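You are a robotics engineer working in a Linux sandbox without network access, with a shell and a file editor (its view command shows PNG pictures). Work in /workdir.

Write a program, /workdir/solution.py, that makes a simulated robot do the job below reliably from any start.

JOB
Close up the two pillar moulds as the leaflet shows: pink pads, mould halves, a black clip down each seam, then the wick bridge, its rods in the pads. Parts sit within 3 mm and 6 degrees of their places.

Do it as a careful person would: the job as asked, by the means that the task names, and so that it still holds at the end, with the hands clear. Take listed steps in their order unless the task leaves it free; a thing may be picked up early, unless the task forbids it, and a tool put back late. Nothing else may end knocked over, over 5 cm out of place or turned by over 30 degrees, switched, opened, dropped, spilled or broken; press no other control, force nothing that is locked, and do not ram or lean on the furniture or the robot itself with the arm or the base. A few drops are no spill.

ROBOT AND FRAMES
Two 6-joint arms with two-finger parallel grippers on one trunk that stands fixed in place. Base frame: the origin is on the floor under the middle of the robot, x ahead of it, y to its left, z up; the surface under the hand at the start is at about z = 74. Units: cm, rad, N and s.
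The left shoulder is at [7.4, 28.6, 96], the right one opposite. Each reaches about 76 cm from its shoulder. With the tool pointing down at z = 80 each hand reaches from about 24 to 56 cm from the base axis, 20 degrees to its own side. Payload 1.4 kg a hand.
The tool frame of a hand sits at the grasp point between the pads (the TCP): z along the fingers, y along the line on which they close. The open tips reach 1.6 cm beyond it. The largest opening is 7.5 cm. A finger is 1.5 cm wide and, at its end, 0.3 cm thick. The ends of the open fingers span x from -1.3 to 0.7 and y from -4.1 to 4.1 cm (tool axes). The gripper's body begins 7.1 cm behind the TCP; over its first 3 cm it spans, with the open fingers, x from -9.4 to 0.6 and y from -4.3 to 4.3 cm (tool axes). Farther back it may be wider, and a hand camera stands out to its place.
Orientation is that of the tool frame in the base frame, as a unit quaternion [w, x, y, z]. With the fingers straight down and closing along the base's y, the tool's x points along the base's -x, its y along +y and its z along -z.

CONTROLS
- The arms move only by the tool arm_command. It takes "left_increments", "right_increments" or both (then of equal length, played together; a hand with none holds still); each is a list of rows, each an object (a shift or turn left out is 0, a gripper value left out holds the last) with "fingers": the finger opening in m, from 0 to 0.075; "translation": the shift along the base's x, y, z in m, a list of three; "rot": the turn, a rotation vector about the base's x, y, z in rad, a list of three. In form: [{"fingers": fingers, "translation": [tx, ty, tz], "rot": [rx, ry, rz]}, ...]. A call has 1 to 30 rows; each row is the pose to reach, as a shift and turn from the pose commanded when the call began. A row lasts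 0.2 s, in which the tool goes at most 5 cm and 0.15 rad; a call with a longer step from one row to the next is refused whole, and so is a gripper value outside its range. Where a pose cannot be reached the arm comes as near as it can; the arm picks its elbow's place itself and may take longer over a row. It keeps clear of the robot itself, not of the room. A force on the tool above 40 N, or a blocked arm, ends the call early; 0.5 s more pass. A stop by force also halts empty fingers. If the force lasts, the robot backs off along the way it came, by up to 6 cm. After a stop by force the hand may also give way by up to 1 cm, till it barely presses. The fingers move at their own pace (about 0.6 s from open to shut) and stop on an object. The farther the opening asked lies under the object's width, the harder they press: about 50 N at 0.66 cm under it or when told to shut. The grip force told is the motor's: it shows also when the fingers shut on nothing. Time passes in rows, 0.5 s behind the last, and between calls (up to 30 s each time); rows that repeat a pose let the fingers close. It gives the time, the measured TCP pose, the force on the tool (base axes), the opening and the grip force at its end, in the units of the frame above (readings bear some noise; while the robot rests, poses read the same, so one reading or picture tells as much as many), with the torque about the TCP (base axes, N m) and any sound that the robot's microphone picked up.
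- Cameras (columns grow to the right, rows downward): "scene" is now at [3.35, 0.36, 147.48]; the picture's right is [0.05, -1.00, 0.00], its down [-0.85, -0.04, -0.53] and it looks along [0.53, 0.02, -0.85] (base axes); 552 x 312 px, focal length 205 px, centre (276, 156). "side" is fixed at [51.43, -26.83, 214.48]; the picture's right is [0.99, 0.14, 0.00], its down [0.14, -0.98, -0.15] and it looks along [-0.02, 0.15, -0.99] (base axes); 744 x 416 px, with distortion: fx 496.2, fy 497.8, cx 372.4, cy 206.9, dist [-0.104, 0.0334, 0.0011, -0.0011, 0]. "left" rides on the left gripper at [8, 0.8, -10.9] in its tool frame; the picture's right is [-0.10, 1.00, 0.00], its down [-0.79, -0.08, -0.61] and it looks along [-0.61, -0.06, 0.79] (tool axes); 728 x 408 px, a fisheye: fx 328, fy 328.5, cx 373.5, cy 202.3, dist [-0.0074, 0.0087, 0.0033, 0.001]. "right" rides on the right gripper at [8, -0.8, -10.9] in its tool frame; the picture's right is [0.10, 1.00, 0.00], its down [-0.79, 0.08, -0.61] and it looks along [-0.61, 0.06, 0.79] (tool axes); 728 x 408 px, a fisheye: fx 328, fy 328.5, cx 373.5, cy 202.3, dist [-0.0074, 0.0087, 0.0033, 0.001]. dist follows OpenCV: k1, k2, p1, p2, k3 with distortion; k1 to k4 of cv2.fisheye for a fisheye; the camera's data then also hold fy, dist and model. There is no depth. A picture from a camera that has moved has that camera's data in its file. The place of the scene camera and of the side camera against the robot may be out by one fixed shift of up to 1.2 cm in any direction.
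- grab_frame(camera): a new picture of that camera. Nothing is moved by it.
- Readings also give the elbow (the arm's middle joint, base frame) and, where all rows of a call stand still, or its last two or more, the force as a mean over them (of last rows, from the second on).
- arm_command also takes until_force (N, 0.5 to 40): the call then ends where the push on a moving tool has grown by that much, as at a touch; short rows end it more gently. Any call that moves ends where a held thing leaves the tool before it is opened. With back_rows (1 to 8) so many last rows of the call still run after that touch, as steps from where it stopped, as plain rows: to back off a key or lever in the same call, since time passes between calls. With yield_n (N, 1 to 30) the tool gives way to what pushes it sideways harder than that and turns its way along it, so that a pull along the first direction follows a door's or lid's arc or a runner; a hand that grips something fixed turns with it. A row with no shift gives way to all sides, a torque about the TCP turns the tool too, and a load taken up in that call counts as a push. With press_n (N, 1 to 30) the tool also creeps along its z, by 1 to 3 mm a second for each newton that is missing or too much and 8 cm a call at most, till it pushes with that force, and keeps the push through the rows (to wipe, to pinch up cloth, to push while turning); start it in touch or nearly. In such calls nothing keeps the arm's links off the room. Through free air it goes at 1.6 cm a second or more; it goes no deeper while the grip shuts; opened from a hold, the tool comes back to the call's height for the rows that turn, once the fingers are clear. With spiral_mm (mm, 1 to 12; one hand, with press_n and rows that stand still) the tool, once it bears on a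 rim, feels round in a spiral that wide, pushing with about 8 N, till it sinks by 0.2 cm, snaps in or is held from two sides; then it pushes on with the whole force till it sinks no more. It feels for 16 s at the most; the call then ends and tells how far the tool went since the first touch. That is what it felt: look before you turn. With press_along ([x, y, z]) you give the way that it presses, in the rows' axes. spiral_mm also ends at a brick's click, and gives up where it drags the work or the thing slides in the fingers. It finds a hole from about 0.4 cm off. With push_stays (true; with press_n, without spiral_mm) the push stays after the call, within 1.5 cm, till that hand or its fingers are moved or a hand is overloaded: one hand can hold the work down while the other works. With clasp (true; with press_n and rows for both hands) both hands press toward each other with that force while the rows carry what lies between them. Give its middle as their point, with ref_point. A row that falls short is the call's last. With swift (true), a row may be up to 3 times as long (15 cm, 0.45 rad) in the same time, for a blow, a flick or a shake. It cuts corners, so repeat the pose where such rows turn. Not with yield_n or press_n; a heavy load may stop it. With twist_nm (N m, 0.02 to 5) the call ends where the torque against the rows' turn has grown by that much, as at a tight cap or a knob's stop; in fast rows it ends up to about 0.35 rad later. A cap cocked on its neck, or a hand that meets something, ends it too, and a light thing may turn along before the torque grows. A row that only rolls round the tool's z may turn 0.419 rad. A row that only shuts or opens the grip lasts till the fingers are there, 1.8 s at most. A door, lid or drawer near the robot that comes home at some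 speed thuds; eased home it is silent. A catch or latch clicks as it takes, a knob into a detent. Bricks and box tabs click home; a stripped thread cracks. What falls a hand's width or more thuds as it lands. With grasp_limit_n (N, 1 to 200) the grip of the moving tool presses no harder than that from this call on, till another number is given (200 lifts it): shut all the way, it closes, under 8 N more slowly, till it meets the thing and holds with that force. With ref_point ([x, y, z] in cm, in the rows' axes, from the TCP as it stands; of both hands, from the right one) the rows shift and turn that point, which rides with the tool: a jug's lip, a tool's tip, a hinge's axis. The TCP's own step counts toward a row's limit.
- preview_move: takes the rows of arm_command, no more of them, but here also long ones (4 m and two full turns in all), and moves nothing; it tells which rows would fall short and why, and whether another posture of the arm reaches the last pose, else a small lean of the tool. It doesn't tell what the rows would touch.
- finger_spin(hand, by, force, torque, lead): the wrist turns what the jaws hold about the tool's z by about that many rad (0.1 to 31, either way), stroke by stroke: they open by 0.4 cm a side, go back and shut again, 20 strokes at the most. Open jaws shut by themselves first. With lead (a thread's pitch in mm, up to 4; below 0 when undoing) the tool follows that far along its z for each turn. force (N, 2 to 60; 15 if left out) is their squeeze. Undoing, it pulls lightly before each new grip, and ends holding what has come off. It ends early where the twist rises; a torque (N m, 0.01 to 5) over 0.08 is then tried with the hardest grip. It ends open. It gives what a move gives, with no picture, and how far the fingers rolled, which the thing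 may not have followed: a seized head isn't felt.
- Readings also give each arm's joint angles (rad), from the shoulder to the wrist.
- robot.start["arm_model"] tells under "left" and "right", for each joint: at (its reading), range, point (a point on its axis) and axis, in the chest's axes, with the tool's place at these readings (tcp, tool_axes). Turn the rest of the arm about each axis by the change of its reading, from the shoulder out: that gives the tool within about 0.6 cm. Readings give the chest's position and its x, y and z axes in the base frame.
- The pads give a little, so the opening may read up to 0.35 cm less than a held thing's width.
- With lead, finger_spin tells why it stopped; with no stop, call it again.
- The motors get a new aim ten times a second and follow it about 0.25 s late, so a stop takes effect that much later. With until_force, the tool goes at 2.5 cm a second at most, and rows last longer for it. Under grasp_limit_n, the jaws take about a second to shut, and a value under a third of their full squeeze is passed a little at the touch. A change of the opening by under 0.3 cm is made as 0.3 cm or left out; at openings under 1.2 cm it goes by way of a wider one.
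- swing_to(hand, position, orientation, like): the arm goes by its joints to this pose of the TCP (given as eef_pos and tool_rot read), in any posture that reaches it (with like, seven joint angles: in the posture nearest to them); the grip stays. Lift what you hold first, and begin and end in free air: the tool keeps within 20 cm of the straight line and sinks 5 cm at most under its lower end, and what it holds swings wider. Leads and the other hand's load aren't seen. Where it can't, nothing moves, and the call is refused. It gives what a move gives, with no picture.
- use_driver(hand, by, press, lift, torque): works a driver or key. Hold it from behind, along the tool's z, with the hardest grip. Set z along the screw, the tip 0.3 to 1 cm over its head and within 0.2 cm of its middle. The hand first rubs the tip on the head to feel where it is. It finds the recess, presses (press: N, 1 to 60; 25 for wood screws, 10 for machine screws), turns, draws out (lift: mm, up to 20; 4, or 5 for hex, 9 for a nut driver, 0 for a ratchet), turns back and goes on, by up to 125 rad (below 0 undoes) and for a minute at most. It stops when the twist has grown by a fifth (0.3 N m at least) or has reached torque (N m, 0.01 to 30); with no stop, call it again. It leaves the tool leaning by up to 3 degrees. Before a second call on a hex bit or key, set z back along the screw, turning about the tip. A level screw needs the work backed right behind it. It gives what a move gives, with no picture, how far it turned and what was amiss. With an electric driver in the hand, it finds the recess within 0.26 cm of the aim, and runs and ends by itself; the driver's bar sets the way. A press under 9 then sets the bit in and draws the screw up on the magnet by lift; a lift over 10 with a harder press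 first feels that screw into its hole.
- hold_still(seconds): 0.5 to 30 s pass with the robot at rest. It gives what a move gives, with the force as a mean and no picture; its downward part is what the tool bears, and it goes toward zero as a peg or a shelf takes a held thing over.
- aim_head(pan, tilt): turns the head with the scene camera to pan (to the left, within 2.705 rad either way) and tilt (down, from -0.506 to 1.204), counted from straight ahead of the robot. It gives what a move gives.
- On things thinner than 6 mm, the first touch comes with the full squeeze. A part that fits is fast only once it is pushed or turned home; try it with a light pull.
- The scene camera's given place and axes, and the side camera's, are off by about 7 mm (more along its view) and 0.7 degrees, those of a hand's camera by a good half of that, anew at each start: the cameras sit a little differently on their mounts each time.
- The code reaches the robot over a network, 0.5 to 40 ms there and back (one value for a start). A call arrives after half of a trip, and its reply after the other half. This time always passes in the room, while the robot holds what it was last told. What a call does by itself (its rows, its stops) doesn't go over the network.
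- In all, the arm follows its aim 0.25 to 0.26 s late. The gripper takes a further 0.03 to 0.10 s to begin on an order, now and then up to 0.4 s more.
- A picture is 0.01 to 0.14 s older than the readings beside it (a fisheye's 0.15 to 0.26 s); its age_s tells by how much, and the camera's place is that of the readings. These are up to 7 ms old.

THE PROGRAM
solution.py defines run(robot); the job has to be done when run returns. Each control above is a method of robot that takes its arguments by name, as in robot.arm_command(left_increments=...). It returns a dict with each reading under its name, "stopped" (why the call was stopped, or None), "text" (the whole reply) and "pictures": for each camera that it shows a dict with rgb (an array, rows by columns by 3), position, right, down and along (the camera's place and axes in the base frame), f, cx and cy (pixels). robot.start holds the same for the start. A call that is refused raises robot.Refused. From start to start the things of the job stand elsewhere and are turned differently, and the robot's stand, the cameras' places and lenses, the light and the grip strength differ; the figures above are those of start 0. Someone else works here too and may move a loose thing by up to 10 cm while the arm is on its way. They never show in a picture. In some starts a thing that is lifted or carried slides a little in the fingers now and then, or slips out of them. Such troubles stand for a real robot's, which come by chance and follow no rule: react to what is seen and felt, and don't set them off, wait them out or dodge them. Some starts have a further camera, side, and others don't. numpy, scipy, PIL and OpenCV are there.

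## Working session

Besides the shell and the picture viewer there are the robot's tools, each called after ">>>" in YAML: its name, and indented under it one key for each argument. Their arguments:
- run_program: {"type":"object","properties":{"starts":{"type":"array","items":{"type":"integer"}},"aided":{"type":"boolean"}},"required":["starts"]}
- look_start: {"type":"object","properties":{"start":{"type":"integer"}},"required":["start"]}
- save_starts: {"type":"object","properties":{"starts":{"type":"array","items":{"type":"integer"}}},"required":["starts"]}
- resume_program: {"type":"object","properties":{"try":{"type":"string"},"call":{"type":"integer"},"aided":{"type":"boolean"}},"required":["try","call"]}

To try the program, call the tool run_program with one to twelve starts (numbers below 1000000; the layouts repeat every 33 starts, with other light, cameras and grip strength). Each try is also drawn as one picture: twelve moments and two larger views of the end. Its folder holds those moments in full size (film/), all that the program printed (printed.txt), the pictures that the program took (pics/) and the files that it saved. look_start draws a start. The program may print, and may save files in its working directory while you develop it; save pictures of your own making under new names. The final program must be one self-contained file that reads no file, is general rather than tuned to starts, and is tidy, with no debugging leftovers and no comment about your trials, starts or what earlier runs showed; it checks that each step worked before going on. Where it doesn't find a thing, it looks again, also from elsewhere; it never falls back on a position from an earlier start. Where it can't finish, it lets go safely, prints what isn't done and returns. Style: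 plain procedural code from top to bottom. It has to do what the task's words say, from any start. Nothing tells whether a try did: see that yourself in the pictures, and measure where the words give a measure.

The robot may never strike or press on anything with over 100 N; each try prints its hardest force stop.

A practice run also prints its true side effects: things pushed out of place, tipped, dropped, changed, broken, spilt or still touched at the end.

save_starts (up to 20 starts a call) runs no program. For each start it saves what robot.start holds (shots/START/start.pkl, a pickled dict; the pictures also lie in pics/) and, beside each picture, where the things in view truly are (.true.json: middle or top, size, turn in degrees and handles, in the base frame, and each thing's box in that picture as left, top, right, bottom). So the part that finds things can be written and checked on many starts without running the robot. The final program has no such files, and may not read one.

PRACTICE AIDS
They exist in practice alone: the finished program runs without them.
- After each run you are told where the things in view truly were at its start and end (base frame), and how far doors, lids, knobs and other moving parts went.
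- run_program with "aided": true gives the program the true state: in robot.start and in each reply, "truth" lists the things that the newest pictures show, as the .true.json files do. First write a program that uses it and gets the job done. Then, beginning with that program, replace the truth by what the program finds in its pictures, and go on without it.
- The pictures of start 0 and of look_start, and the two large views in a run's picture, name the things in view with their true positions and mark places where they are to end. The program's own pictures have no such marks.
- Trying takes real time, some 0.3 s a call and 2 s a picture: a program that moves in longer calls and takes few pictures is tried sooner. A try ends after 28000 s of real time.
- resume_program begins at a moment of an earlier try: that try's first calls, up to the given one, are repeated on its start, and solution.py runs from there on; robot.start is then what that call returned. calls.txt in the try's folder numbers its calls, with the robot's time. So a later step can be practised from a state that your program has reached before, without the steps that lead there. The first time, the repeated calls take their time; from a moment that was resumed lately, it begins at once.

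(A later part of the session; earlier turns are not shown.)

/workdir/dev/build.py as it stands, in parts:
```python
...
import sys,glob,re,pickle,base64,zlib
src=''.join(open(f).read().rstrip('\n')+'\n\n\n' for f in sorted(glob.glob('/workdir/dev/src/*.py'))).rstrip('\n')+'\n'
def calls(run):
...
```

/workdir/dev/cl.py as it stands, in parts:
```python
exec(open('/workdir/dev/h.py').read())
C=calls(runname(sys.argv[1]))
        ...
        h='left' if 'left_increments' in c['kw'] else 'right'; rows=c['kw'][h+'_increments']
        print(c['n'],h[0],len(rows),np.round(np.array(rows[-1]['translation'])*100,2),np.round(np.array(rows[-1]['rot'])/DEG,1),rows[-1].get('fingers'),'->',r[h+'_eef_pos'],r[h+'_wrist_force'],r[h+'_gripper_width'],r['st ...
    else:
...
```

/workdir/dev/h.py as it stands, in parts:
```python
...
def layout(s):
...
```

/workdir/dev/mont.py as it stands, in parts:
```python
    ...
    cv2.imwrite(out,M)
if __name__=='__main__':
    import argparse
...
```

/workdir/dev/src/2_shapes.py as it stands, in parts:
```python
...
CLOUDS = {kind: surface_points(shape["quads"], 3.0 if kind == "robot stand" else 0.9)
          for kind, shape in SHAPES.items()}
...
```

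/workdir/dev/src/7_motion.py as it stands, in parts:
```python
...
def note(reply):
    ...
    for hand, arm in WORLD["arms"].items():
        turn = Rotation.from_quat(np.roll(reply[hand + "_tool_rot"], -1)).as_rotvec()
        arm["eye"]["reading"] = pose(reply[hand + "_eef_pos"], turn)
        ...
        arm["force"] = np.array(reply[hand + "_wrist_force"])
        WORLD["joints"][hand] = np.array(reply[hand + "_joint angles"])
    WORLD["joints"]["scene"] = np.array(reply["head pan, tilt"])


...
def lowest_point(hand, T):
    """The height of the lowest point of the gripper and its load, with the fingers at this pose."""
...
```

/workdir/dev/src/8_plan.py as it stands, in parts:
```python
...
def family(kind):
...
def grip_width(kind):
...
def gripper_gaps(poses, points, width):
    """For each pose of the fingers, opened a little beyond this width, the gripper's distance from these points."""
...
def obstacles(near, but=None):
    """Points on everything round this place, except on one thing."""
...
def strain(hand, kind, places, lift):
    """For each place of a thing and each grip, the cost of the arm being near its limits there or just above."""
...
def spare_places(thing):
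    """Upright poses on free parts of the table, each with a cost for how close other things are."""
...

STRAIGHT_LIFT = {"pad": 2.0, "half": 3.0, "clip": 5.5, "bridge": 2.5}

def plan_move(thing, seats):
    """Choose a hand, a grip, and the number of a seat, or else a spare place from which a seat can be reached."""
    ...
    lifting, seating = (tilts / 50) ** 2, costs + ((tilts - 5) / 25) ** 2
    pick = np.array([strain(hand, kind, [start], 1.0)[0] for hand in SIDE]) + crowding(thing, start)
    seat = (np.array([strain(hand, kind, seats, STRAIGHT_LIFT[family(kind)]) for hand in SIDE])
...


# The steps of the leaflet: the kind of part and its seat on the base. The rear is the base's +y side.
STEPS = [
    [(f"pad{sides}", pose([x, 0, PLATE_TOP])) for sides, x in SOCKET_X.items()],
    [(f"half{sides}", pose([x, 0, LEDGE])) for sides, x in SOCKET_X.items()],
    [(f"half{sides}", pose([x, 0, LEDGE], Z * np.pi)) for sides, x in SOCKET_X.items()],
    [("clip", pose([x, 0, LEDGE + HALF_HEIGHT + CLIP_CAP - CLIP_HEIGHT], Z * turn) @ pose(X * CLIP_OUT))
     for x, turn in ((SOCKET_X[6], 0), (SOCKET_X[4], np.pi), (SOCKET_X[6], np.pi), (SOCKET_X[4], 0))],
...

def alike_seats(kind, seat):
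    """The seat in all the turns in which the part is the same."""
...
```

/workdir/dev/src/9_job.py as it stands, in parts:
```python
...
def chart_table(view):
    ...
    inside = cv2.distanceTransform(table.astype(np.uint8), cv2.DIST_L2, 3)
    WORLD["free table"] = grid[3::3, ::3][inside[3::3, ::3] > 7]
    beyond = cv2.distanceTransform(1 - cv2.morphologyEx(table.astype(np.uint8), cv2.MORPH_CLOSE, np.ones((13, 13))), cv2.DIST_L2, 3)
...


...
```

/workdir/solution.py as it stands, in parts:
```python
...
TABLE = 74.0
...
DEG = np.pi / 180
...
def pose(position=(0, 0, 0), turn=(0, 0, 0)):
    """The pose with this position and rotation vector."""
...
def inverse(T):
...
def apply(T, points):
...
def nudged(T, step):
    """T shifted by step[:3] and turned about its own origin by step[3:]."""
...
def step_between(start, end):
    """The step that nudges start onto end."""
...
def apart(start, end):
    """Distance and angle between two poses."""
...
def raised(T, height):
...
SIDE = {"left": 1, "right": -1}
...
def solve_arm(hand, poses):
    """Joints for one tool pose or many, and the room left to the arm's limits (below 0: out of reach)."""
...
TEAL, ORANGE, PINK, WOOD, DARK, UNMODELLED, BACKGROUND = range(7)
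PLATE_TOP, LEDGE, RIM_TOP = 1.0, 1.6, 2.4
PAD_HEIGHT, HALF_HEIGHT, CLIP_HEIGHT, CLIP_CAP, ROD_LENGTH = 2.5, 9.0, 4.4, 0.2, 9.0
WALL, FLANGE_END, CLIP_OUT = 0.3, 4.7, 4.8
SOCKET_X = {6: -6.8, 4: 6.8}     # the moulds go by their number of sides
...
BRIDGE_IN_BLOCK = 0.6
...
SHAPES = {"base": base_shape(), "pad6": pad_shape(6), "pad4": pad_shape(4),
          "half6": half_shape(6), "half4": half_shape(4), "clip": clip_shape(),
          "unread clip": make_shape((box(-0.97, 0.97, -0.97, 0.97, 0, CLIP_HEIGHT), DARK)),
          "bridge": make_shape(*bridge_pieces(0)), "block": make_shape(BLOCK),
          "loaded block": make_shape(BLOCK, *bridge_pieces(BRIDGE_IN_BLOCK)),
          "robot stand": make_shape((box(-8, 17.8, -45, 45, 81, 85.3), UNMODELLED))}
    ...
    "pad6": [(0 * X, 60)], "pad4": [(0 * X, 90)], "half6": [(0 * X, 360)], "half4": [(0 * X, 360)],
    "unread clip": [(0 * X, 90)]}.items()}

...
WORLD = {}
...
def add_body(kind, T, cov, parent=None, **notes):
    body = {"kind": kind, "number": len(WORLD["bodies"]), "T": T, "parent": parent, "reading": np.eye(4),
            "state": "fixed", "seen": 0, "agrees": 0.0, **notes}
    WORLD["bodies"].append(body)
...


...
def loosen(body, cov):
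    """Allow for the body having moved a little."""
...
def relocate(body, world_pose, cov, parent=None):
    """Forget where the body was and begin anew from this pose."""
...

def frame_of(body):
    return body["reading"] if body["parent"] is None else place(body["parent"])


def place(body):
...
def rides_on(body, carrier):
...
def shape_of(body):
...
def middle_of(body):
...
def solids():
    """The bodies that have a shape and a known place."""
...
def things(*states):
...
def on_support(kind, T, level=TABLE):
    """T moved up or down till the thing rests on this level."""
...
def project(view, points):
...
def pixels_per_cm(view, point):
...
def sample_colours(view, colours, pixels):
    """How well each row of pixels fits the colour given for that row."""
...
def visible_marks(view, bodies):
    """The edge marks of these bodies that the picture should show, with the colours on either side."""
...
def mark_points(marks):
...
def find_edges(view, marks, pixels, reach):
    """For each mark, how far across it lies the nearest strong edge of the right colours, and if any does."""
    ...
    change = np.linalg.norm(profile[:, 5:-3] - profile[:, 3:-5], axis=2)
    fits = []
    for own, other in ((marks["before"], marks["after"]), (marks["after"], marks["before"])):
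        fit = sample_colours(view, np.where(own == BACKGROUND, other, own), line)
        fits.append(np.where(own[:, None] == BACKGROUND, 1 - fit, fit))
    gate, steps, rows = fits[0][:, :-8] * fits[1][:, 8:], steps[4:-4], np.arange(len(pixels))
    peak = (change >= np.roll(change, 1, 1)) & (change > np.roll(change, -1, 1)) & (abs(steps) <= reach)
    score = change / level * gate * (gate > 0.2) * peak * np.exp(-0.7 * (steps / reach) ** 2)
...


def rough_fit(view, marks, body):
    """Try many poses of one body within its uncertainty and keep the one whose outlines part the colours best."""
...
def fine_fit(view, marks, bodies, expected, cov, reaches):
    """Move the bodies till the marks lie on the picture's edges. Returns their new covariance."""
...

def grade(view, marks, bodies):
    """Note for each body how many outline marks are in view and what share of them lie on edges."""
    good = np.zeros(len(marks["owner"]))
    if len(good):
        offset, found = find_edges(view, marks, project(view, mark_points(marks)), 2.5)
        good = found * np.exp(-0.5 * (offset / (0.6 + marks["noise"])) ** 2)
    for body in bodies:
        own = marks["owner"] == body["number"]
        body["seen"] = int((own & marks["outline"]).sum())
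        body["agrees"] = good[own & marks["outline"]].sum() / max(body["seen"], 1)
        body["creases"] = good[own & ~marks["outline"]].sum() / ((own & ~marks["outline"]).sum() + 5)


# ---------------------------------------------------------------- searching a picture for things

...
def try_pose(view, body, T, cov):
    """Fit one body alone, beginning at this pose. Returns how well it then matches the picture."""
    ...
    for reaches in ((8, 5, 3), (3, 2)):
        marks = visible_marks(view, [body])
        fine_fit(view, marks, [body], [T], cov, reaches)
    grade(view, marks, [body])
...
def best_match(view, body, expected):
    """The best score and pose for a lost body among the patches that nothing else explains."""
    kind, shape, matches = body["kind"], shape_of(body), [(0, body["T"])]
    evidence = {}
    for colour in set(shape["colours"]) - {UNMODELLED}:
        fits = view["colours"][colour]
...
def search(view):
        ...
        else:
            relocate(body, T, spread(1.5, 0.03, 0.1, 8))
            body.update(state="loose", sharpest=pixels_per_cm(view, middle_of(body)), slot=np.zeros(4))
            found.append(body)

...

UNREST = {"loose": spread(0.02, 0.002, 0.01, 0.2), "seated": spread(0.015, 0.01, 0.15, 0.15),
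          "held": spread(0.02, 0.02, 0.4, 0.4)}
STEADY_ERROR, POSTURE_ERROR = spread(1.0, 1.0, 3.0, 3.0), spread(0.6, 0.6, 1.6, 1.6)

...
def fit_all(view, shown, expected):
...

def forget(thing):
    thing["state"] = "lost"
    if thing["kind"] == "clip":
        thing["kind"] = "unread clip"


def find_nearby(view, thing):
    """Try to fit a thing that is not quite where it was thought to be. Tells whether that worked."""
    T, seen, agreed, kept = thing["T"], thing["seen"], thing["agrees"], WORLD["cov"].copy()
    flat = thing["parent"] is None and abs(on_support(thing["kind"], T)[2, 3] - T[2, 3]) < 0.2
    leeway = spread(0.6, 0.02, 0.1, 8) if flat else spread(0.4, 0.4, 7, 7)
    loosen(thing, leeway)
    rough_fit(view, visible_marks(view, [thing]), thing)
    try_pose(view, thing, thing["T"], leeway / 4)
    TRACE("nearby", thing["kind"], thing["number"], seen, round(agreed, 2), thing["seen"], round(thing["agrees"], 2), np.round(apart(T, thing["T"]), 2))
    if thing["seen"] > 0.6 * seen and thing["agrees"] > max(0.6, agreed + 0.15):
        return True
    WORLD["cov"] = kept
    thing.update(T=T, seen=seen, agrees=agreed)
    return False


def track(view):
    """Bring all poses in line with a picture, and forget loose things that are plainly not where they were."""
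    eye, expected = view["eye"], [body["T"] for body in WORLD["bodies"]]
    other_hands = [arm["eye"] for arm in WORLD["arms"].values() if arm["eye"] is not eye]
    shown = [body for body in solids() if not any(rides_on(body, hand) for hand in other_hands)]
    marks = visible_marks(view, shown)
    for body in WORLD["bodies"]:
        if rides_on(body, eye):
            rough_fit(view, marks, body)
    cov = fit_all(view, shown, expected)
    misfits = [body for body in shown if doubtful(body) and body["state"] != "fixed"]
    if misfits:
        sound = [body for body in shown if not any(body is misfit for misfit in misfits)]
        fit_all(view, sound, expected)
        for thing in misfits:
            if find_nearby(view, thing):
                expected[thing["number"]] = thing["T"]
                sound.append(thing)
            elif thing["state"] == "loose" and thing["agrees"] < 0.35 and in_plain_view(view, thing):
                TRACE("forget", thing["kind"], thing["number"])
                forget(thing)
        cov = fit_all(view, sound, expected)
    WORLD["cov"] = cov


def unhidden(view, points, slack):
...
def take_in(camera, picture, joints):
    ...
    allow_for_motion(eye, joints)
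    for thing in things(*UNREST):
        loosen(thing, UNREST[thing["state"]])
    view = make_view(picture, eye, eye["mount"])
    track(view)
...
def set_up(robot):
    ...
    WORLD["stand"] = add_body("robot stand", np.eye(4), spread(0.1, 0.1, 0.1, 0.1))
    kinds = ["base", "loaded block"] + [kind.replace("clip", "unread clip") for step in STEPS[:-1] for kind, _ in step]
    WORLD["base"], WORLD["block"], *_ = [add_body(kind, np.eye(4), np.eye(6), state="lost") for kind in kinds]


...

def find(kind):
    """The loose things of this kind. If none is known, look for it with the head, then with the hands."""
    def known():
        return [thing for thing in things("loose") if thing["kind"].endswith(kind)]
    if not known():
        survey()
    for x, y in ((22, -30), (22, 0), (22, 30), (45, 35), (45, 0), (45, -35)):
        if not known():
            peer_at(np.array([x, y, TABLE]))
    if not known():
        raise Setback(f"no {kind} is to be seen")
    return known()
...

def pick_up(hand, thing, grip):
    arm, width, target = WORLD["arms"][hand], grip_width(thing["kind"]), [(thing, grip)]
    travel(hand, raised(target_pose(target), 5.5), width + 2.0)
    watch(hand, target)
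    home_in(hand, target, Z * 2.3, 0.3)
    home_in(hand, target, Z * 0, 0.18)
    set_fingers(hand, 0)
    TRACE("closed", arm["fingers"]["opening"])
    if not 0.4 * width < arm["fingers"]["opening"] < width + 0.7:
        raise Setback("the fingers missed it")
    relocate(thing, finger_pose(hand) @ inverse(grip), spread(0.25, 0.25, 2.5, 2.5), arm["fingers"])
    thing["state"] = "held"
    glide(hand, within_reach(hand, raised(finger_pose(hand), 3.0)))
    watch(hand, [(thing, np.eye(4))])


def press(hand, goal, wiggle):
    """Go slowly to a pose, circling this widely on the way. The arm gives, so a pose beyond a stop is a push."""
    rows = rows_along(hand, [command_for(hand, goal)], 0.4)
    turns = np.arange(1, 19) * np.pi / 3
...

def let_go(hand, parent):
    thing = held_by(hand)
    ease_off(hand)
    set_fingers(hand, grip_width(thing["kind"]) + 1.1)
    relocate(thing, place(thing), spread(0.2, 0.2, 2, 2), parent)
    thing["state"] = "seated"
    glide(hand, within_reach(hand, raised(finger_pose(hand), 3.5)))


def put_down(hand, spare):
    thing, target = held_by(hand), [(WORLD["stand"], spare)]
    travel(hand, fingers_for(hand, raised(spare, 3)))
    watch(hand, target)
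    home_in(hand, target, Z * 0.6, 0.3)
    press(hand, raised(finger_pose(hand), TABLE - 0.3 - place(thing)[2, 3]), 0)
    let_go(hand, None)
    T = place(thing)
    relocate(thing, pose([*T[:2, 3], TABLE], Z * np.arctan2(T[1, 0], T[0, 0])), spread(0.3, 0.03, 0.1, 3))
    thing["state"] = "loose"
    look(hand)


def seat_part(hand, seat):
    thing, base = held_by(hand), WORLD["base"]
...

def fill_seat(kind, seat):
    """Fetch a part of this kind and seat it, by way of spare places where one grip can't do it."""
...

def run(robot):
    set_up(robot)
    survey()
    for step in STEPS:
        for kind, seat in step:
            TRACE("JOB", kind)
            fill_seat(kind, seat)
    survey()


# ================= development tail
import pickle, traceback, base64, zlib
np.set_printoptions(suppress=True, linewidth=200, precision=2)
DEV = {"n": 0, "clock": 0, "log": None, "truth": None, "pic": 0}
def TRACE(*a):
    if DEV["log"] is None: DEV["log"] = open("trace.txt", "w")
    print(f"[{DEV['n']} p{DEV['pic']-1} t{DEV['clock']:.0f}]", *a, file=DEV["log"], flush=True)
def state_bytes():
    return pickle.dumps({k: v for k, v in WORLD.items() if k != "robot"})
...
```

View /workdir/v/a.png

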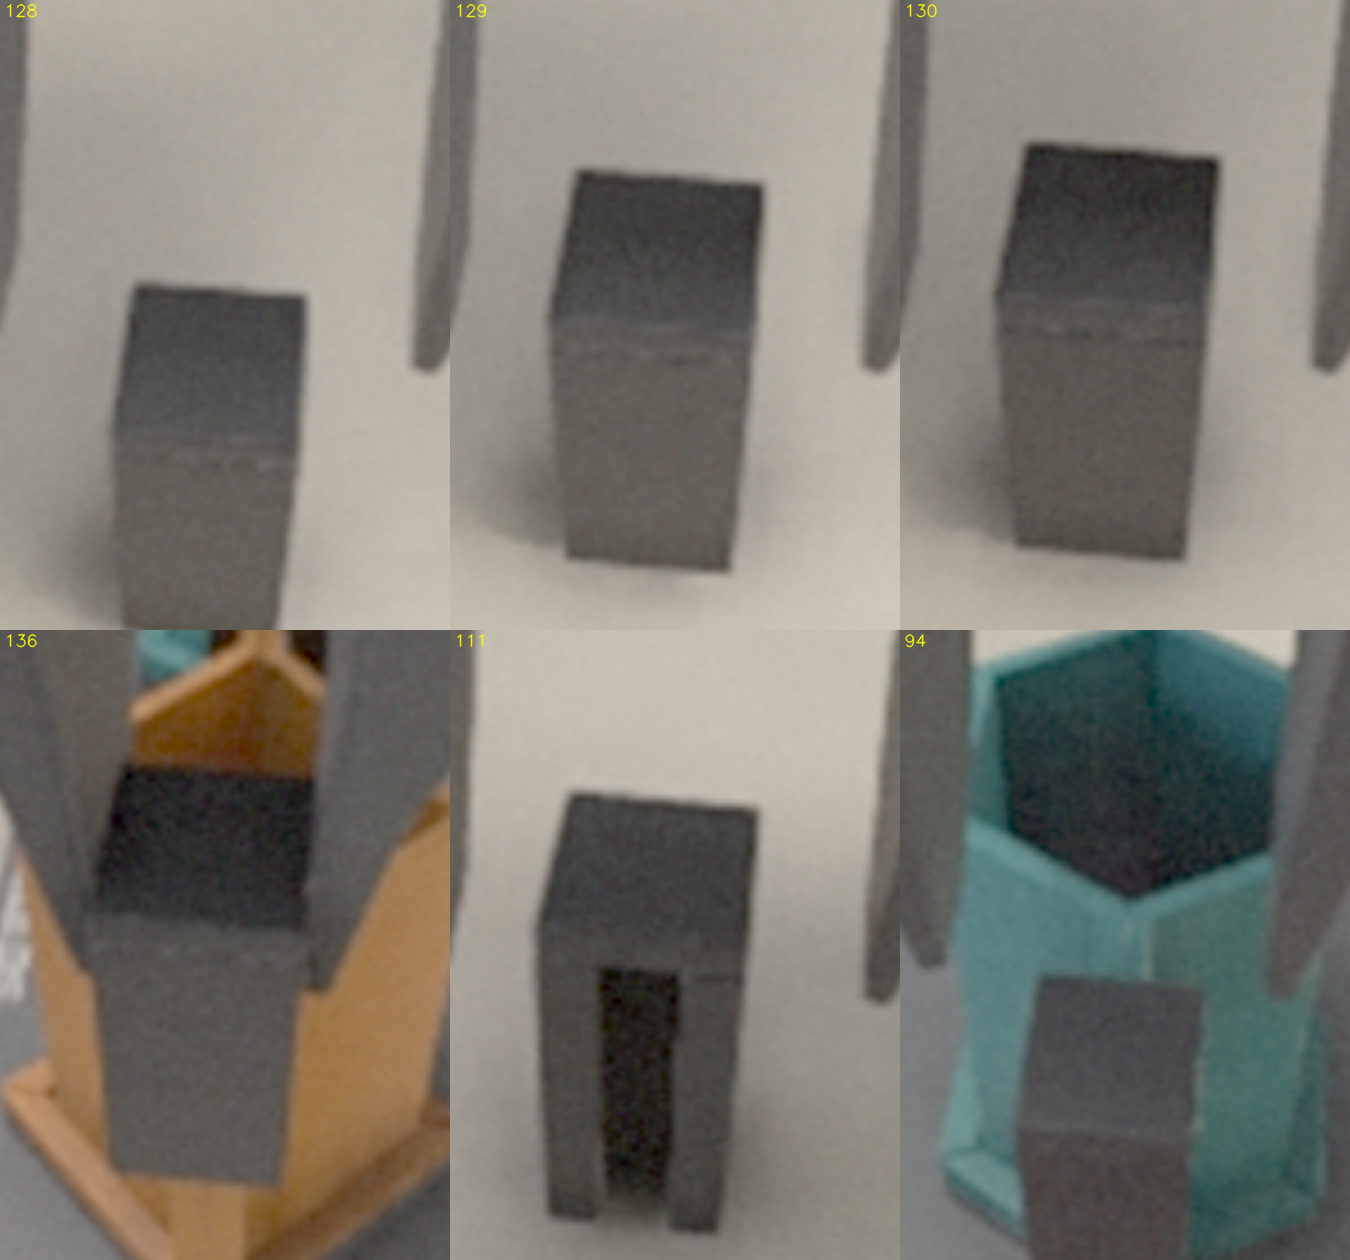

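```bash
cd /workdir && export OMP_NUM_THREADS=1 && cp -r dev/src dev/src_v1 && cat > dev/ed.py <<'EOF'
import glob
def sub(old,new,count=1):
    hits=[f for f in sorted(glob.glob('/workdir/dev/src/*.py')) if old in open(f).read()]
    n=sum(open(f).read().count(old) for f in hits)
    assert n==count or (count==0 and n),(n,old)
    for f in hits:
        s=open(f).read(); open(f,'w').write(s.replace(old,new))
def func(name,new):
    """replace a whole top-level function (new='' deletes it)"""
    import re
    for f in sorted(glob.glob('/workdir/dev/src/*.py')):
        s=open(f).read(); m=re.search(r'^def %s\(.*?(?=^\S|\Z)'%name,s,re.M|re.S)
        if m:
            new=new.strip('\n'); open(f,'w').write((s[:m.start()]+(new+'\n\n\n' if new else '')+s[m.end():]).rstrip('\n')+'\n'); return
    raise KeyError(name)
EOF
python - <<'EOF'
import sys; sys.path.insert(0,'dev')
from ed import *
sub("2.5, 9.0, 4.4, 0.2, 9.0","2.5, 9.0, 4.4, 0.4, 9.0")
# gate
sub('''    fits = []
    for own, other in ((marks["before"], marks["after"]), (marks["after"], marks["before"])):
        fit = sample_colours(view, np.where(own == BACKGROUND, other, own), line)
        fits.append(np.where(own[:, None] == BACKGROUND, 1 - fit, fit))
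    gate, steps, rows = fits[0][:, :-8] * fits[1][:, 8:], steps[4:-4], np.arange(len(pixels))
''','''    both_sides, one_side = 1, 0
    for own, other, beside in ((marks["before"], marks["after"], line[:, :-8]), (marks["after"], marks["before"], line[:, 8:])):
        fit, bare = sample_colours(view, np.where(own == BACKGROUND, other, own), beside), own[:, None] == BACKGROUND
        both_sides, one_side = both_sides * np.where(bare, 1 - fit, fit), np.maximum(one_side, fit * ~bare)
    gate, steps, rows = np.maximum(both_sides, 0.4 * one_side * (reach < 4)), steps[4:-4], np.arange(len(pixels))
''')
func('grade','''
def grade(view, marks, bodies):
    """Note for each body how many outline marks are in view and what share of its marks lie on edges."""
    good = np.zeros(len(marks["owner"]))
    if len(good):
        offset, found = find_edges(view, marks, project(view, mark_points(marks)), 2.5)
        good = found * np.exp(-0.5 * (offset / (0.6 + marks["noise"])) ** 2)
    for body in bodies:
        own = marks["owner"] == body["number"]
        outline, creases = good[own & marks["outline"]], good[own & ~marks["outline"]]
        body["seen"], body["creases"] = len(outline), creases.sum() / (len(creases) + 5)
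        body["agrees"] = max((outline.sum() + share * creases.sum()) / max(len(outline) + share * len(creases), 1)
                             for share in (0, 0.5))
''')
func('spread','''
def spread(across, height, tilt, turn, lever=(0, 0, 0)):
    """Covariance of a pose from its deviations in cm and degrees; the lever leads from its pivot to its origin."""
    swing = np.eye(6)
    swing[:3, 3:] = np.cross(lever, np.eye(3))
    root = swing * [across, across, height, tilt * DEG, tilt * DEG, turn * DEG]
    return root @ root.T
''')
sub('''def frame_of(body):''','''def attach(thing, world_pose, play, parent, state):
    """Let a thing ride on a parent. In each picture it is then looked for anew, within this play."""
    relocate(thing, world_pose, play, parent)
    thing.update(state=state, rest=thing["T"], play=play)


def set_loose(thing, world_pose, cov):
    relocate(thing, world_pose, cov)
    thing.update(state="loose", seat=None)


def frame_of(body):''')
sub('''"state": "fixed", "seen": 0,''','''"state": "fixed", "seat": None, "seen": 0,''')
sub('''UNREST = {"loose": spread(0.02, 0.002, 0.01, 0.2), "seated": spread(0.015, 0.01, 0.15, 0.15),
          "held": spread(0.02, 0.02, 0.4, 0.4)}
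''','''UNREST, SEAT_PLAY = spread(0.02, 0.002, 0.01, 0.2), spread(0.07, 0.03, 0.7, 1.2)
''')
sub('''    for thing in things(*UNREST):
        loosen(thing, UNREST[thing["state"]])
''','''    for thing in things("loose"):
        loosen(thing, UNREST)
    for thing in things("held", "seated", "stored"):
        relocate(thing, frame_of(thing) @ thing["rest"], thing["play"], thing["parent"])
''')
func('forget','''
def forget(thing):
    relocate(thing, place(thing), np.eye(6))
    thing.update(state="lost", seat=None, kind="unread clip" if thing["kind"] == "clip" else thing["kind"])
''')
func('find_nearby','''
def find_nearby(view, thing):
    """Try to fit a thing that is not quite where it was thought to be. Tells whether that worked."""
    T, seen, agreed, kept = thing["T"], thing["seen"], thing["agrees"], WORLD["cov"].copy()
    flat = thing["parent"] is None and abs(on_support(thing["kind"], T)[2, 3] - T[2, 3]) < 0.2
    lever = T[:3, 3] - (PINCH if thing["state"] == "held" else apply(T, shape_of(thing)["middle"]))
    leeway = spread(0.6, 0.02, 0.1, 8, lever) if flat else spread(0.4, 0.4, 7, 4, lever)
    loosen(thing, leeway)
    rough_fit(view, visible_marks(view, [thing]), thing)
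    try_pose(view, thing, thing["T"], leeway / 4)
    TRACE("nearby", thing["kind"], thing["number"], thing["state"], seen, round(agreed, 2), thing["seen"], round(thing["agrees"], 2), np.round(apart(T, thing["T"]), 2))
    if thing["seen"] > max(15, 0.6 * seen) and thing["agrees"] > max(0.65, agreed + 0.2):
        thing["rest"] = thing["T"]
        return True
    WORLD["cov"] = kept
    thing.update(T=T, seen=seen, agrees=agreed)
    return False
''')
func('track','''
def track(view):
    """Bring all poses in line with a picture, and forget loose things that are plainly not where they were."""
    eye, expected = view["eye"], [body["T"] for body in WORLD["bodies"]]
    shown = [body for body in solids() if body["kind"] != "fingers" or (body["parent"] is eye and not things("held"))]
    marks = visible_marks(view, shown)
    for body in WORLD["bodies"]:
        if rides_on(body, eye):
            rough_fit(view, marks, body)
    cov = fit_all(view, shown, expected)
    misfits = [body for body in shown if doubtful(body) and body["state"] != "fixed"]
    if misfits:
        sound = [body for body in shown if not any(body is misfit for misfit in misfits)]
        fit_all(view, sound, expected)
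        for thing in misfits:
            if thing["seat"] is None and find_nearby(view, thing):
                expected[thing["number"]] = thing["T"]
                sound.append(thing)
            elif thing["state"] == "loose" and thing["agrees"] < 0.35 and in_plain_view(view, thing):
                TRACE("forget", thing["kind"], thing["number"])
                forget(thing)
                expected[thing["number"]] = thing["T"]
        cov = fit_all(view, sound, expected)
    WORLD["cov"] = cov
''')
sub('''        marks = visible_marks(view, [body])
        fine_fit(view, marks, [body], [T], cov, reaches)''','''        marks = visible_marks(view, [rider for rider in WORLD["bodies"] if rides_on(rider, body)])
        fine_fit(view, marks, [body], [T], cov, reaches)''')
sub('''    kind, shape, matches = body["kind"], shape_of(body), [(0, body["T"])]
    evidence = {}
''','''    kind = "loaded block" if body["kind"] == "block" and things("stored") else body["kind"]
    shape, matches, evidence = SHAPES[kind], [(0, body["T"])], {}
''')
sub('''            relocate(body, T, spread(1.5, 0.03, 0.1, 8))
            body.update(state="loose", sharpest=pixels_per_cm(view, middle_of(body)), slot=np.zeros(4))
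''','''            set_loose(body, T, spread(1.5, 0.03, 0.1, 8))
            body["slot"] = np.zeros(4)
''')
sub('''"unread clip": [(0 * X, 90)]}''','''"unread clip": [(0 * X, 90)], "bridge": [(86 * X, 360)]}''')
sub('''    kinds = ["base", "loaded block"] + [kind.replace("clip", "unread clip") for step in STEPS[:-1] for kind, _ in step]
    WORLD["base"], WORLD["block"], *_ = [add_body(kind, np.eye(4), np.eye(6), state="lost") for kind in kinds]
''','''    kinds = ["base", "block"] + [kind.replace("clip", "unread clip") for kind, _ in SEATS.values()]
    WORLD["base"], block, *_, bridge = [add_body(kind, np.eye(4), np.eye(6), state="lost") for kind in kinds]
    attach(bridge, pose(Z * BRIDGE_IN_BLOCK), spread(0.1, 0.03, 1.5, 1), block, "stored")
''')
s=open('dev/src/8_plan.py').read()
a=s.index('# The steps of the leaflet'); b=s.index('def alike_seats')
s=s[:a]+'''# The parts in the leaflet's order, each with its kind and its seat on the base. The rear is the base's +y side.
MOULD_TOP = LEDGE + HALF_HEIGHT + CLIP_CAP
SEATS = {
    "six-sided pad": ("pad6", pose([SOCKET_X[6], 0, PLATE_TOP])),
    "square pad": ("pad4", pose([SOCKET_X[4], 0, PLATE_TOP])),
    "rear six-sided half": ("half6", pose([SOCKET_X[6], 0, LEDGE])),
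    "rear square half": ("half4", pose([SOCKET_X[4], 0, LEDGE])),
    "front six-sided half": ("half6", pose([SOCKET_X[6], 0, LEDGE], Z * np.pi)),
    "front square half": ("half4", pose([SOCKET_X[4], 0, LEDGE], Z * np.pi)),
    "six-sided mould's inner clip": ("clip", pose([SOCKET_X[6] + CLIP_OUT, 0, MOULD_TOP - CLIP_HEIGHT])),
    "square mould's inner clip": ("clip", pose([SOCKET_X[4] - CLIP_OUT, 0, MOULD_TOP - CLIP_HEIGHT], Z * np.pi)),
    "six-sided mould's outer clip": ("clip", pose([SOCKET_X[6] - CLIP_OUT, 0, MOULD_TOP - CLIP_HEIGHT], Z * np.pi)),
    "square mould's outer clip": ("clip", pose([SOCKET_X[4] + CLIP_OUT, 0, MOULD_TOP - CLIP_HEIGHT])),
    "wick bridge": ("bridge", pose(Z * (MOULD_TOP - ROD_LENGTH)))}


'''+s[b:]
open('dev/src/8_plan.py','w').write(s)
sub('''strain(hand, kind, [start], 1.0)[0]''','''strain(hand, kind, [start], 3.6 if thing["state"] == "stored" else 1.0)[0]''')
func('find','''
def find(kind):
    """The parts of this kind that are yet to be seated. If none is known, look for one with the hands' cameras."""
    for x, y in ((22, -30), (22, 0), (22, 30), (45, 35), (45, 0), (45, -35), (None, None)):
        known = [thing for thing in solids() if thing["kind"].endswith(kind) and thing["seat"] is None]
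        if known:
            return known
        if x:
            peer_at(np.array([x, y, TABLE]))
    raise Setback(f"no {kind} is to be seen")
''')
func('watch','''
def check_hold(hand):
    """Make sure that the load of this hand is still between its fingers."""
    thing = held_by(hand)
    if thing and WORLD["arms"][hand]["fingers"]["opening"] < 0.4 * grip_width(thing["kind"]):
        thing["fell"] = True
        forget(thing)
        raise Setback("the part slipped out of the fingers")


def watch(hand, target):
    """Look with a hand, and make sure that its load is still in it and its target still there."""
    before = target_pose(target)
    check_hold(hand)
    look(hand)
    if (any(rides_on(body, lost) for body, _ in target for lost in things("lost"))
            or apart(before, target_pose(target))[0] > 3):
        raise Setback("something has been moved")
''')
func('pick_up','''
def pick_up(hand, thing, grip):
    fingers, width, target = WORLD["arms"][hand]["fingers"], grip_width(thing["kind"]), [(thing, grip)]
    travel(hand, raised(target_pose(target), 5.5), width + 2.0)
    watch(hand, target)
    home_in(hand, target, Z * 2.3, 0.3)
    home_in(hand, target, Z * 0, 0.18)
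    # The closing fingers square the part up between them; only a miss in their own plane stays.
    miss = step_between(np.eye(4), inverse(target_pose(target)) @ finger_pose(hand))
    in_hand = inverse(grip @ nudged(np.eye(4), miss * [1, 0, 1, 0, 1, 0]))
    set_fingers(hand, 0)
    TRACE("closed", fingers["opening"])
    if not 0.4 * width < fingers["opening"] < width + 0.7:
        set_fingers(hand, min(7.5, max(width, fingers["opening"]) + 1.1))
        raise Setback("the fingers missed the part")
    attach(thing, finger_pose(hand) @ in_hand, spread(0.12, 0.12, 2.5, 2, in_hand[:3, 3] - PINCH), fingers, "held")
    glide(hand, within_reach(hand, raised(finger_pose(hand), 4.0)))
    watch(hand, [(fingers, np.eye(4))])
''')
func('let_go','''
def let_go(hand, parent):
    """Open the fingers, draw them away and look how the part stands."""
    thing = held_by(hand)
    T = place(thing)
    ease_off(hand)
    attach(thing, T, spread(0.15, 0.15, 1.5, 2), parent, "seated")
    set_fingers(hand, grip_width(thing["kind"]) + 1.1)
    glide(hand, within_reach(hand, raised(finger_pose(hand), 3.5)))
    look(hand)
''')
func('put_down','''
def put_down(hand, spare):
    thing, target = held_by(hand), [(WORLD["stand"], spare)]
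    travel(hand, fingers_for(hand, raised(spare, 3)))
    watch(hand, target)
    home_in(hand, target, Z * 0.6, 0.3)
    drop = place(thing)[2, 3] - on_support(thing["kind"], place(thing))[2, 3]
    press(hand, raised(finger_pose(hand), -drop - 0.3), 0)
    let_go(hand, WORLD["stand"])
    miss = step_between(spare, place(thing))
    set_loose(thing, nudged(spare, miss * [1, 1, 0, 0, 0, 1]), spread(0.3, 0.03, 0.1, 3))
''')
func('seat_part','''
def push_home(hand, target):
    """Steer the held part over its seat and push it down. Tells whether it went home."""
    thing, axes = held_by(hand), target_pose(target)[:3, :3]
    stops = APPROACH[family(thing["kind"])]
    travel(hand, fingers_for(hand, pose(axes @ stops[0][0] * [3, 3, 1] + 2 * Z) @ target_pose(target)))
    watch(hand, target)
    for attempt in range(4):
        for offset, allowed in stops[-1 if attempt else 0:]:
            home_in(hand, target, axes @ offset, allowed)
        if family(thing["kind"]) == "half":
            glide(hand, fingers_for(hand, target_pose(target) @ pose([0, -0.15, 1.1])), 0.3)
        for wiggle in (0, 0.4):
            press(hand, fingers_for(hand, raised(target_pose(target), -0.4)), wiggle)
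            watch(hand, target)
            miss = step_between(place(thing), target_pose(target))
            TRACE("pressed", wiggle, (miss[:3] * 10).round(1), (miss[3:] / DEG).round(1), WORLD["arms"][hand]["force"])
            if miss[2] > -0.2 - wiggle / 4 - attempt / 20:
                return True
        ease_off(hand)
    return False


def seat_part(hand, name, seat):
    """Seat the held part, let go, and check that it sits in its place."""
    thing, base = held_by(hand), WORLD["base"]
    target = [(base, seat)]
    if thing["kind"] == "clip":
        target = [(half, inverse(half["rest"]) @ seat) for half in things("seated")
                  if family(half["kind"]) == "half" and apart(half["rest"], seat)[0] < 7.5]
    if not push_home(hand, target):
        raise Setback(f"the {name} doesn't go home")
    let_go(hand, base)
    distance, angle = apart(seat, thing["T"])
    TRACE("seated", thing["kind"], (step_between(seat, thing["T"]) * np.repeat([10, 1 / DEG], 3)).round(1), thing["seen"], round(thing["agrees"], 2))
    if distance > 0.35 or angle > 6 * DEG or (thing["seen"] > 20 and thing["agrees"] < 0.25):
        set_loose(thing, place(thing), spread(0.3, 0.3, 3, 3))
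        raise Setback(f"the {name} doesn't sit right")
    attach(thing, place(base) @ seat, SEAT_PLAY, base, "seated")
    thing["seat"] = name
''')
func('fill_seat','''
def work_on(name):
    """Fetch a part for this seat and seat it, or, where one grip can't do that, move it to a spare place."""
    kind, seat = SEATS[name]
    base = find("base")[0]
    thing = min(find(kind), key=lambda part: apart(place(part), place(base) @ seat)[0] - 1000 * part.get("begun", 0))
    thing["begun"] = 1
    if thing["kind"] == "unread clip":
        peer_at(middle_of(thing), -(place(thing) @ pose(turn=Z * thing["slot"].argmax() * np.pi / 2))[:3, 0])
    seats = alike_seats(kind, seat)
    hand, grip, number, spare = plan_move(thing, [place(base) @ T for T in seats])
    use(hand)
    pick_up(hand, thing, grip)
    if spare is None:
        seat_part(hand, name, seats[number])
    else:
        put_down(hand, spare)


def free_hands():
    """Stand whatever is still in a hand on the table."""
    for hand in SIDE:
        if held_by(hand):
            set_fingers(hand, None)
            check_hold(hand)
            put_down(hand, nearest_spare_place(hand))


def empty_seats():
    return [name for name in SEATS if not any(thing["seat"] == name for thing in WORLD["bodies"])]
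''')
func('run','''
def run(robot):
    set_up(robot)
    for _ in range(5):
        try:
            free_hands()
            survey()
            if not empty_seats():
                break
            for _ in range(30):
                if empty_seats():
                    TRACE("JOB", empty_seats()[0])
                    work_on(empty_seats()[0])
        except (Setback, robot.Refused) as trouble:
            TRACE("SETBACK", trouble)
            print("Setback:", trouble)
    print("Not done: " + ", ".join(empty_seats()) if empty_seats() else "Both moulds are closed up.")
''')
sub('''STRAIGHT_LIFT =''','''def nearest_spare_place(hand):
    """Where this hand can best stand its load on the table, held as it is."""
    thing = held_by(hand)
    places, tight = spare_places(thing)
    poses = places @ inverse(thing["T"])
    room = np.minimum(solve_arm(hand, as_read(hand, poses))[1], 0.1)
    cost = tight - 30 * room + np.linalg.norm(places[:, :3, 3] - middle_of(thing), axis=1) / 50
    best = np.argsort(cost)[:60]
    gaps = [gripper_gaps(poses[[i]], obstacles(poses[i, :3, 3]), grip_width(thing["kind"]))[0] for i in best]
    return places[best[np.argmin(cost[best] - 2 * np.minimum(gaps, 1.5))]]


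STRAIGHT_LIFT =''')
EOF
python dev/build.py && grep -n "def read_clip" -A3 solution.py | head
```

```text
1502 lines
829:def read_clip(view, clip):
830-    """Weigh which side of a clip has the slot: it shows as a stripe down the middle of that side."""
831-    probes = np.array([[-0.97, y, z] for z in np.linspace(1.4, 3.8, 7) for y in (-0.68, -0.15, 0.15, 0.68)])
832-    for side in range(4):
```

```bash
cd /workdir && export OMP_NUM_THREADS=1 && cat > dev/mock.py <<'EOF'
"""kinematic mock with perfect sight: mock.py [-v] layouts"""
exec(open('/workdir/dev/h.py').read())
VERB='-v' in sys.argv; LOG=[]
def TRACE(*a):
    if VERB and a[0] not in('  miss','closed','pressed'): print(*a)
    if a[0]=='plan': LOG.append(f"{a[1].split()[-1][0]+a[1][-1]}{a[3][0].upper()}{a[5]}"+('*' if a[7]>=1 else '')+(f'({a[9]:.0f})' if a[9]>5 else '')+('>' if a[-1] is not None else ''))
    if a[0]=='SETBACK': LOG.append(f'!!{a[1]}')
START=pickle.load(open('/workdir/shots/0/start.pkl','rb'))
class Robot:
    class Refused(Exception): pass
    def __init__(s,L):
        s.T={h:pose(START[h+'_eef_pos'],Rotation.from_quat(np.roll(START[h+'_tool_rot'],-1)).as_rotvec()) for h in SIDE}
        s.w={h:7.5 for h in SIDE}; s.start={**START,**s.reply()}; s.L=L; s.t=0; s.warn={}; s.n=0
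    def reply(s):
        r={'stopped':None,'head pan, tilt':[0,1]}
        for h in SIDE: r.update({h+'_eef_pos':s.T[h][:3,3],h+'_tool_rot':np.roll(Rotation.from_matrix(s.T[h][:3,:3]).as_quat(),1),h+'_gripper_width':s.w[h],h+'_wrist_force':[0,0,0],h+'_joint angles':np.zeros(7)})
        return r
    def aim_head(s,**k): return s.reply()
    def bad(s,k,v):
        k=f'{k}@{len(LOG)}'; s.warn[k]=min(s.warn.get(k,9),round(float(v),2))
    def arm_command(s,**k):
        (key,rows),=k.items(); h=key.split('_')[0]; T0=s.T[h]; prev=T0; Ts=[]
        assert len(rows)<=30
        for r in rows:
            T=nudged(T0,np.r_[np.array(r['translation'])*100,r['rot']]); d,a=apart(prev,T); prev=T; Ts.append(T)
            assert d<5 and a<.15,(d,a)
            if 'fingers' in r:
                assert 0<=r['fingers']<=.075
                s.w[h]=r['fingers']*100 or grip_width(min((b for b in solids() if family(b['kind']) in STRAIGHT_LIFT),key=lambda b:np.linalg.norm(apply(place(b),CLOUDS[b['kind']])-apply(T,PINCH),axis=1).min())['kind'])
        Ts=np.array(Ts); s.T[h]=prev; s.t+=.2*len(rows)+.7; s.n+=1
        room=solve_arm(h,Ts)[1].min()
        if room<-.027: s.bad('reach',room)
        th=held_by(h)
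        for b in solids():
            if b['kind'] in CLOUDS and b is not th:
                P=apply(place(b),CLOUDS[b['kind']]); g=gripper_gaps(Ts,P,s.w[h]).min() if s.w[h]>0 else 1
                if g<-.3: s.bad('hit '+b['kind'],g)
                if th and len(rows)>12 and apart(T0,prev)[0]>7:
                    from scipy.spatial import cKDTree
                    g=cKDTree(P).query(np.concatenate([apply(T@th['T'],CLOUDS[th['kind']]) for T in Ts[3:]]))[0].min()
                    if g<.6: s.bad('load '+b['kind'],g)
        low=min(lowest_point(h,T) for T in Ts)-TABLE
        if low<-.45: s.bad('table',low)
        return s.reply()
def look(camera):
    R=WORLD['robot']
    for k,T in R.L:
        b=next((b for b in things('lost') if b['kind'].endswith(k)),None)
        if b: set_loose(b,T,np.eye(6)); b['kind']=k
    R.L=[]
def chart_table(view):
    c=pickle.load(open('/workdir/dev/charts.pkl','rb')) if glob.glob('/workdir/dev/charts.pkl') else {}
    if S in c: WORLD['free table'],WORLD['clutter']=c[S]; return
    if 'free table' in WORLD: return
    hull=cv2.convexHull(np.array([place(b)[:2,3] for b in things('loose')],np.float32)); WORLD['clutter']=np.zeros((0,3))
    WORLD['free table']=np.array([[x,y,74.] for x in range(23,70,3) for y in range(-50,50,3) if cv2.pointPolygonTest(hull,(x,y),True)>-1])
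import io,contextlib
if __name__=='__main__':
  for S in ([int(a) for a in sys.argv[1:] if a[0]!='-'] or range(33)):
    R=Robot(layout(S)); LOG.clear(); t=time.time(); out=io.StringIO()
    with contextlib.redirect_stdout(sys.stdout if VERB else out): run(R)
    print(S,' '.join(LOG[:24]),out.getvalue().split('\n')[-2:][0][:8],R.warn or '',f'{R.t:.0f}s cpu{time.time()-t:.0f}',flush=True)
EOF
(python dev/mock.py 0 1 2 3 4 5 > /tmp/m0.txt 2>&1 &) ; python dev/mock.py 6 7 8 9 10 11 25; sleep 5; cat /tmp/m0.txt
```

```text
6 p6L0 !!the six-sided pad doesn't sit right p6L-28(inf) !!no grip reaches it p6L-28(inf) !!no grip reaches it p6L-28(inf) !!no grip reaches it p6L-28(inf) !!no grip reaches it Not done {'hit base@1': -0.35} 38s cpu3
7 p6L48(6) !!the six-sided pad doesn't sit right p6L-28(inf) !!no grip reaches it p6L-28(inf) !!no grip reaches it p6L-28(inf) !!no grip reaches it p6L-28(inf) !!no grip reaches it Not done {'hit base@1': -0.32} 41s cpu4
8 p6L20 !!the six-sided pad doesn't sit right p6L-28(inf) !!no grip reaches it p6L-28(inf) !!no grip reaches it p6L-28(inf) !!no grip reaches it p6L-28(inf) !!no grip reaches it Not done {'hit base@1': -0.37} 38s cpu2
9 p6L0 !!the six-sided pad doesn't sit right p6L-28(inf) !!no grip reaches it p6L-28(inf) !!no grip reaches it p6L-28(inf) !!no grip reaches it p6L-28(inf) !!no grip reaches it Not done {'hit base@1': -0.35} 40s cpu2
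10 p6L-4 !!the six-sided pad doesn't sit right p6L-28(inf) !!no grip reaches it p6L-28(inf) !!no grip reaches it p6L-28(inf) !!no grip reaches it p6L-28(inf) !!no grip reaches it Not done {'hit base@1': -0.37} 40s cpu2
11 p6L0 !!the six-sided pad doesn't sit right p6L-28(inf) !!no grip reaches it p6L-28(inf) !!no grip reaches it p6L-28(inf) !!no grip reaches it p6L-28(inf) !!no grip reaches it Not done {'hit base@1': -0.35} 39s cpu2
25 p6L16 !!the six-sided pad doesn't sit right p6L-28(inf) !!no grip reaches it p6L-28(inf) !!no grip reaches it p6L-28(inf) !!no grip reaches it p6L-28(inf) !!no grip reaches it Not done {'hit base@1': -0.31} 38s cpu2
0 p6R16 !!the six-sided pad doesn't sit right p6L-28(inf) !!no grip reaches it p6L-28(inf) !!no grip reaches it p6L-28(inf) !!no grip reaches it p6L-28(inf) !!no grip reaches it Not done {'hit base@1': -0.36} 41s cpu3
1 p6R56(10)> p6R24 !!the six-sided pad doesn't sit right p6L-28(inf) !!no grip reaches it p6L-28(inf) !!no grip reaches it p6L-28(inf) !!no grip reaches it p6L-28(inf) !!no grip reaches it Not done {'hit half6@1': -0.79, 'hit base@2': -0.37} 66s cpu4
2 p6L0 !!the six-sided pad doesn't sit right p6L-28(inf) !!no grip reaches it p6L-28(inf) !!no grip reaches it p6L-28(inf) !!no grip reaches it p6L-28(inf) !!no grip reaches it Not done {'hit base@1': -0.35} 43s cpu3
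3 p6R16 !!the six-sided pad doesn't sit right p6L-28(inf) !!no grip reaches it p6L-28(inf) !!no grip reaches it p6L-28(inf) !!no grip reaches it p6L-28(inf) !!no grip reaches it Not done {'hit base@1': -0.36} 43s cpu2
4 p6L0 !!the six-sided pad doesn't sit right p6L-28(inf) !!no grip reaches it p6L-28(inf) !!no grip reaches it p6L-28(inf) !!no grip reaches it p6L-28(inf) !!no grip reaches it Not done {'hit base@1': -0.35} 42s cpu3
5 p6L0 !!the six-sided pad doesn't sit right p6L-28(inf) !!no grip reaches it p6L-28(inf) !!no grip reaches it p6L-28(inf) !!no grip reaches it p6L-28(inf) !!no grip reaches it Not done {'hit base@1': -0.35} 43s cpu2
```

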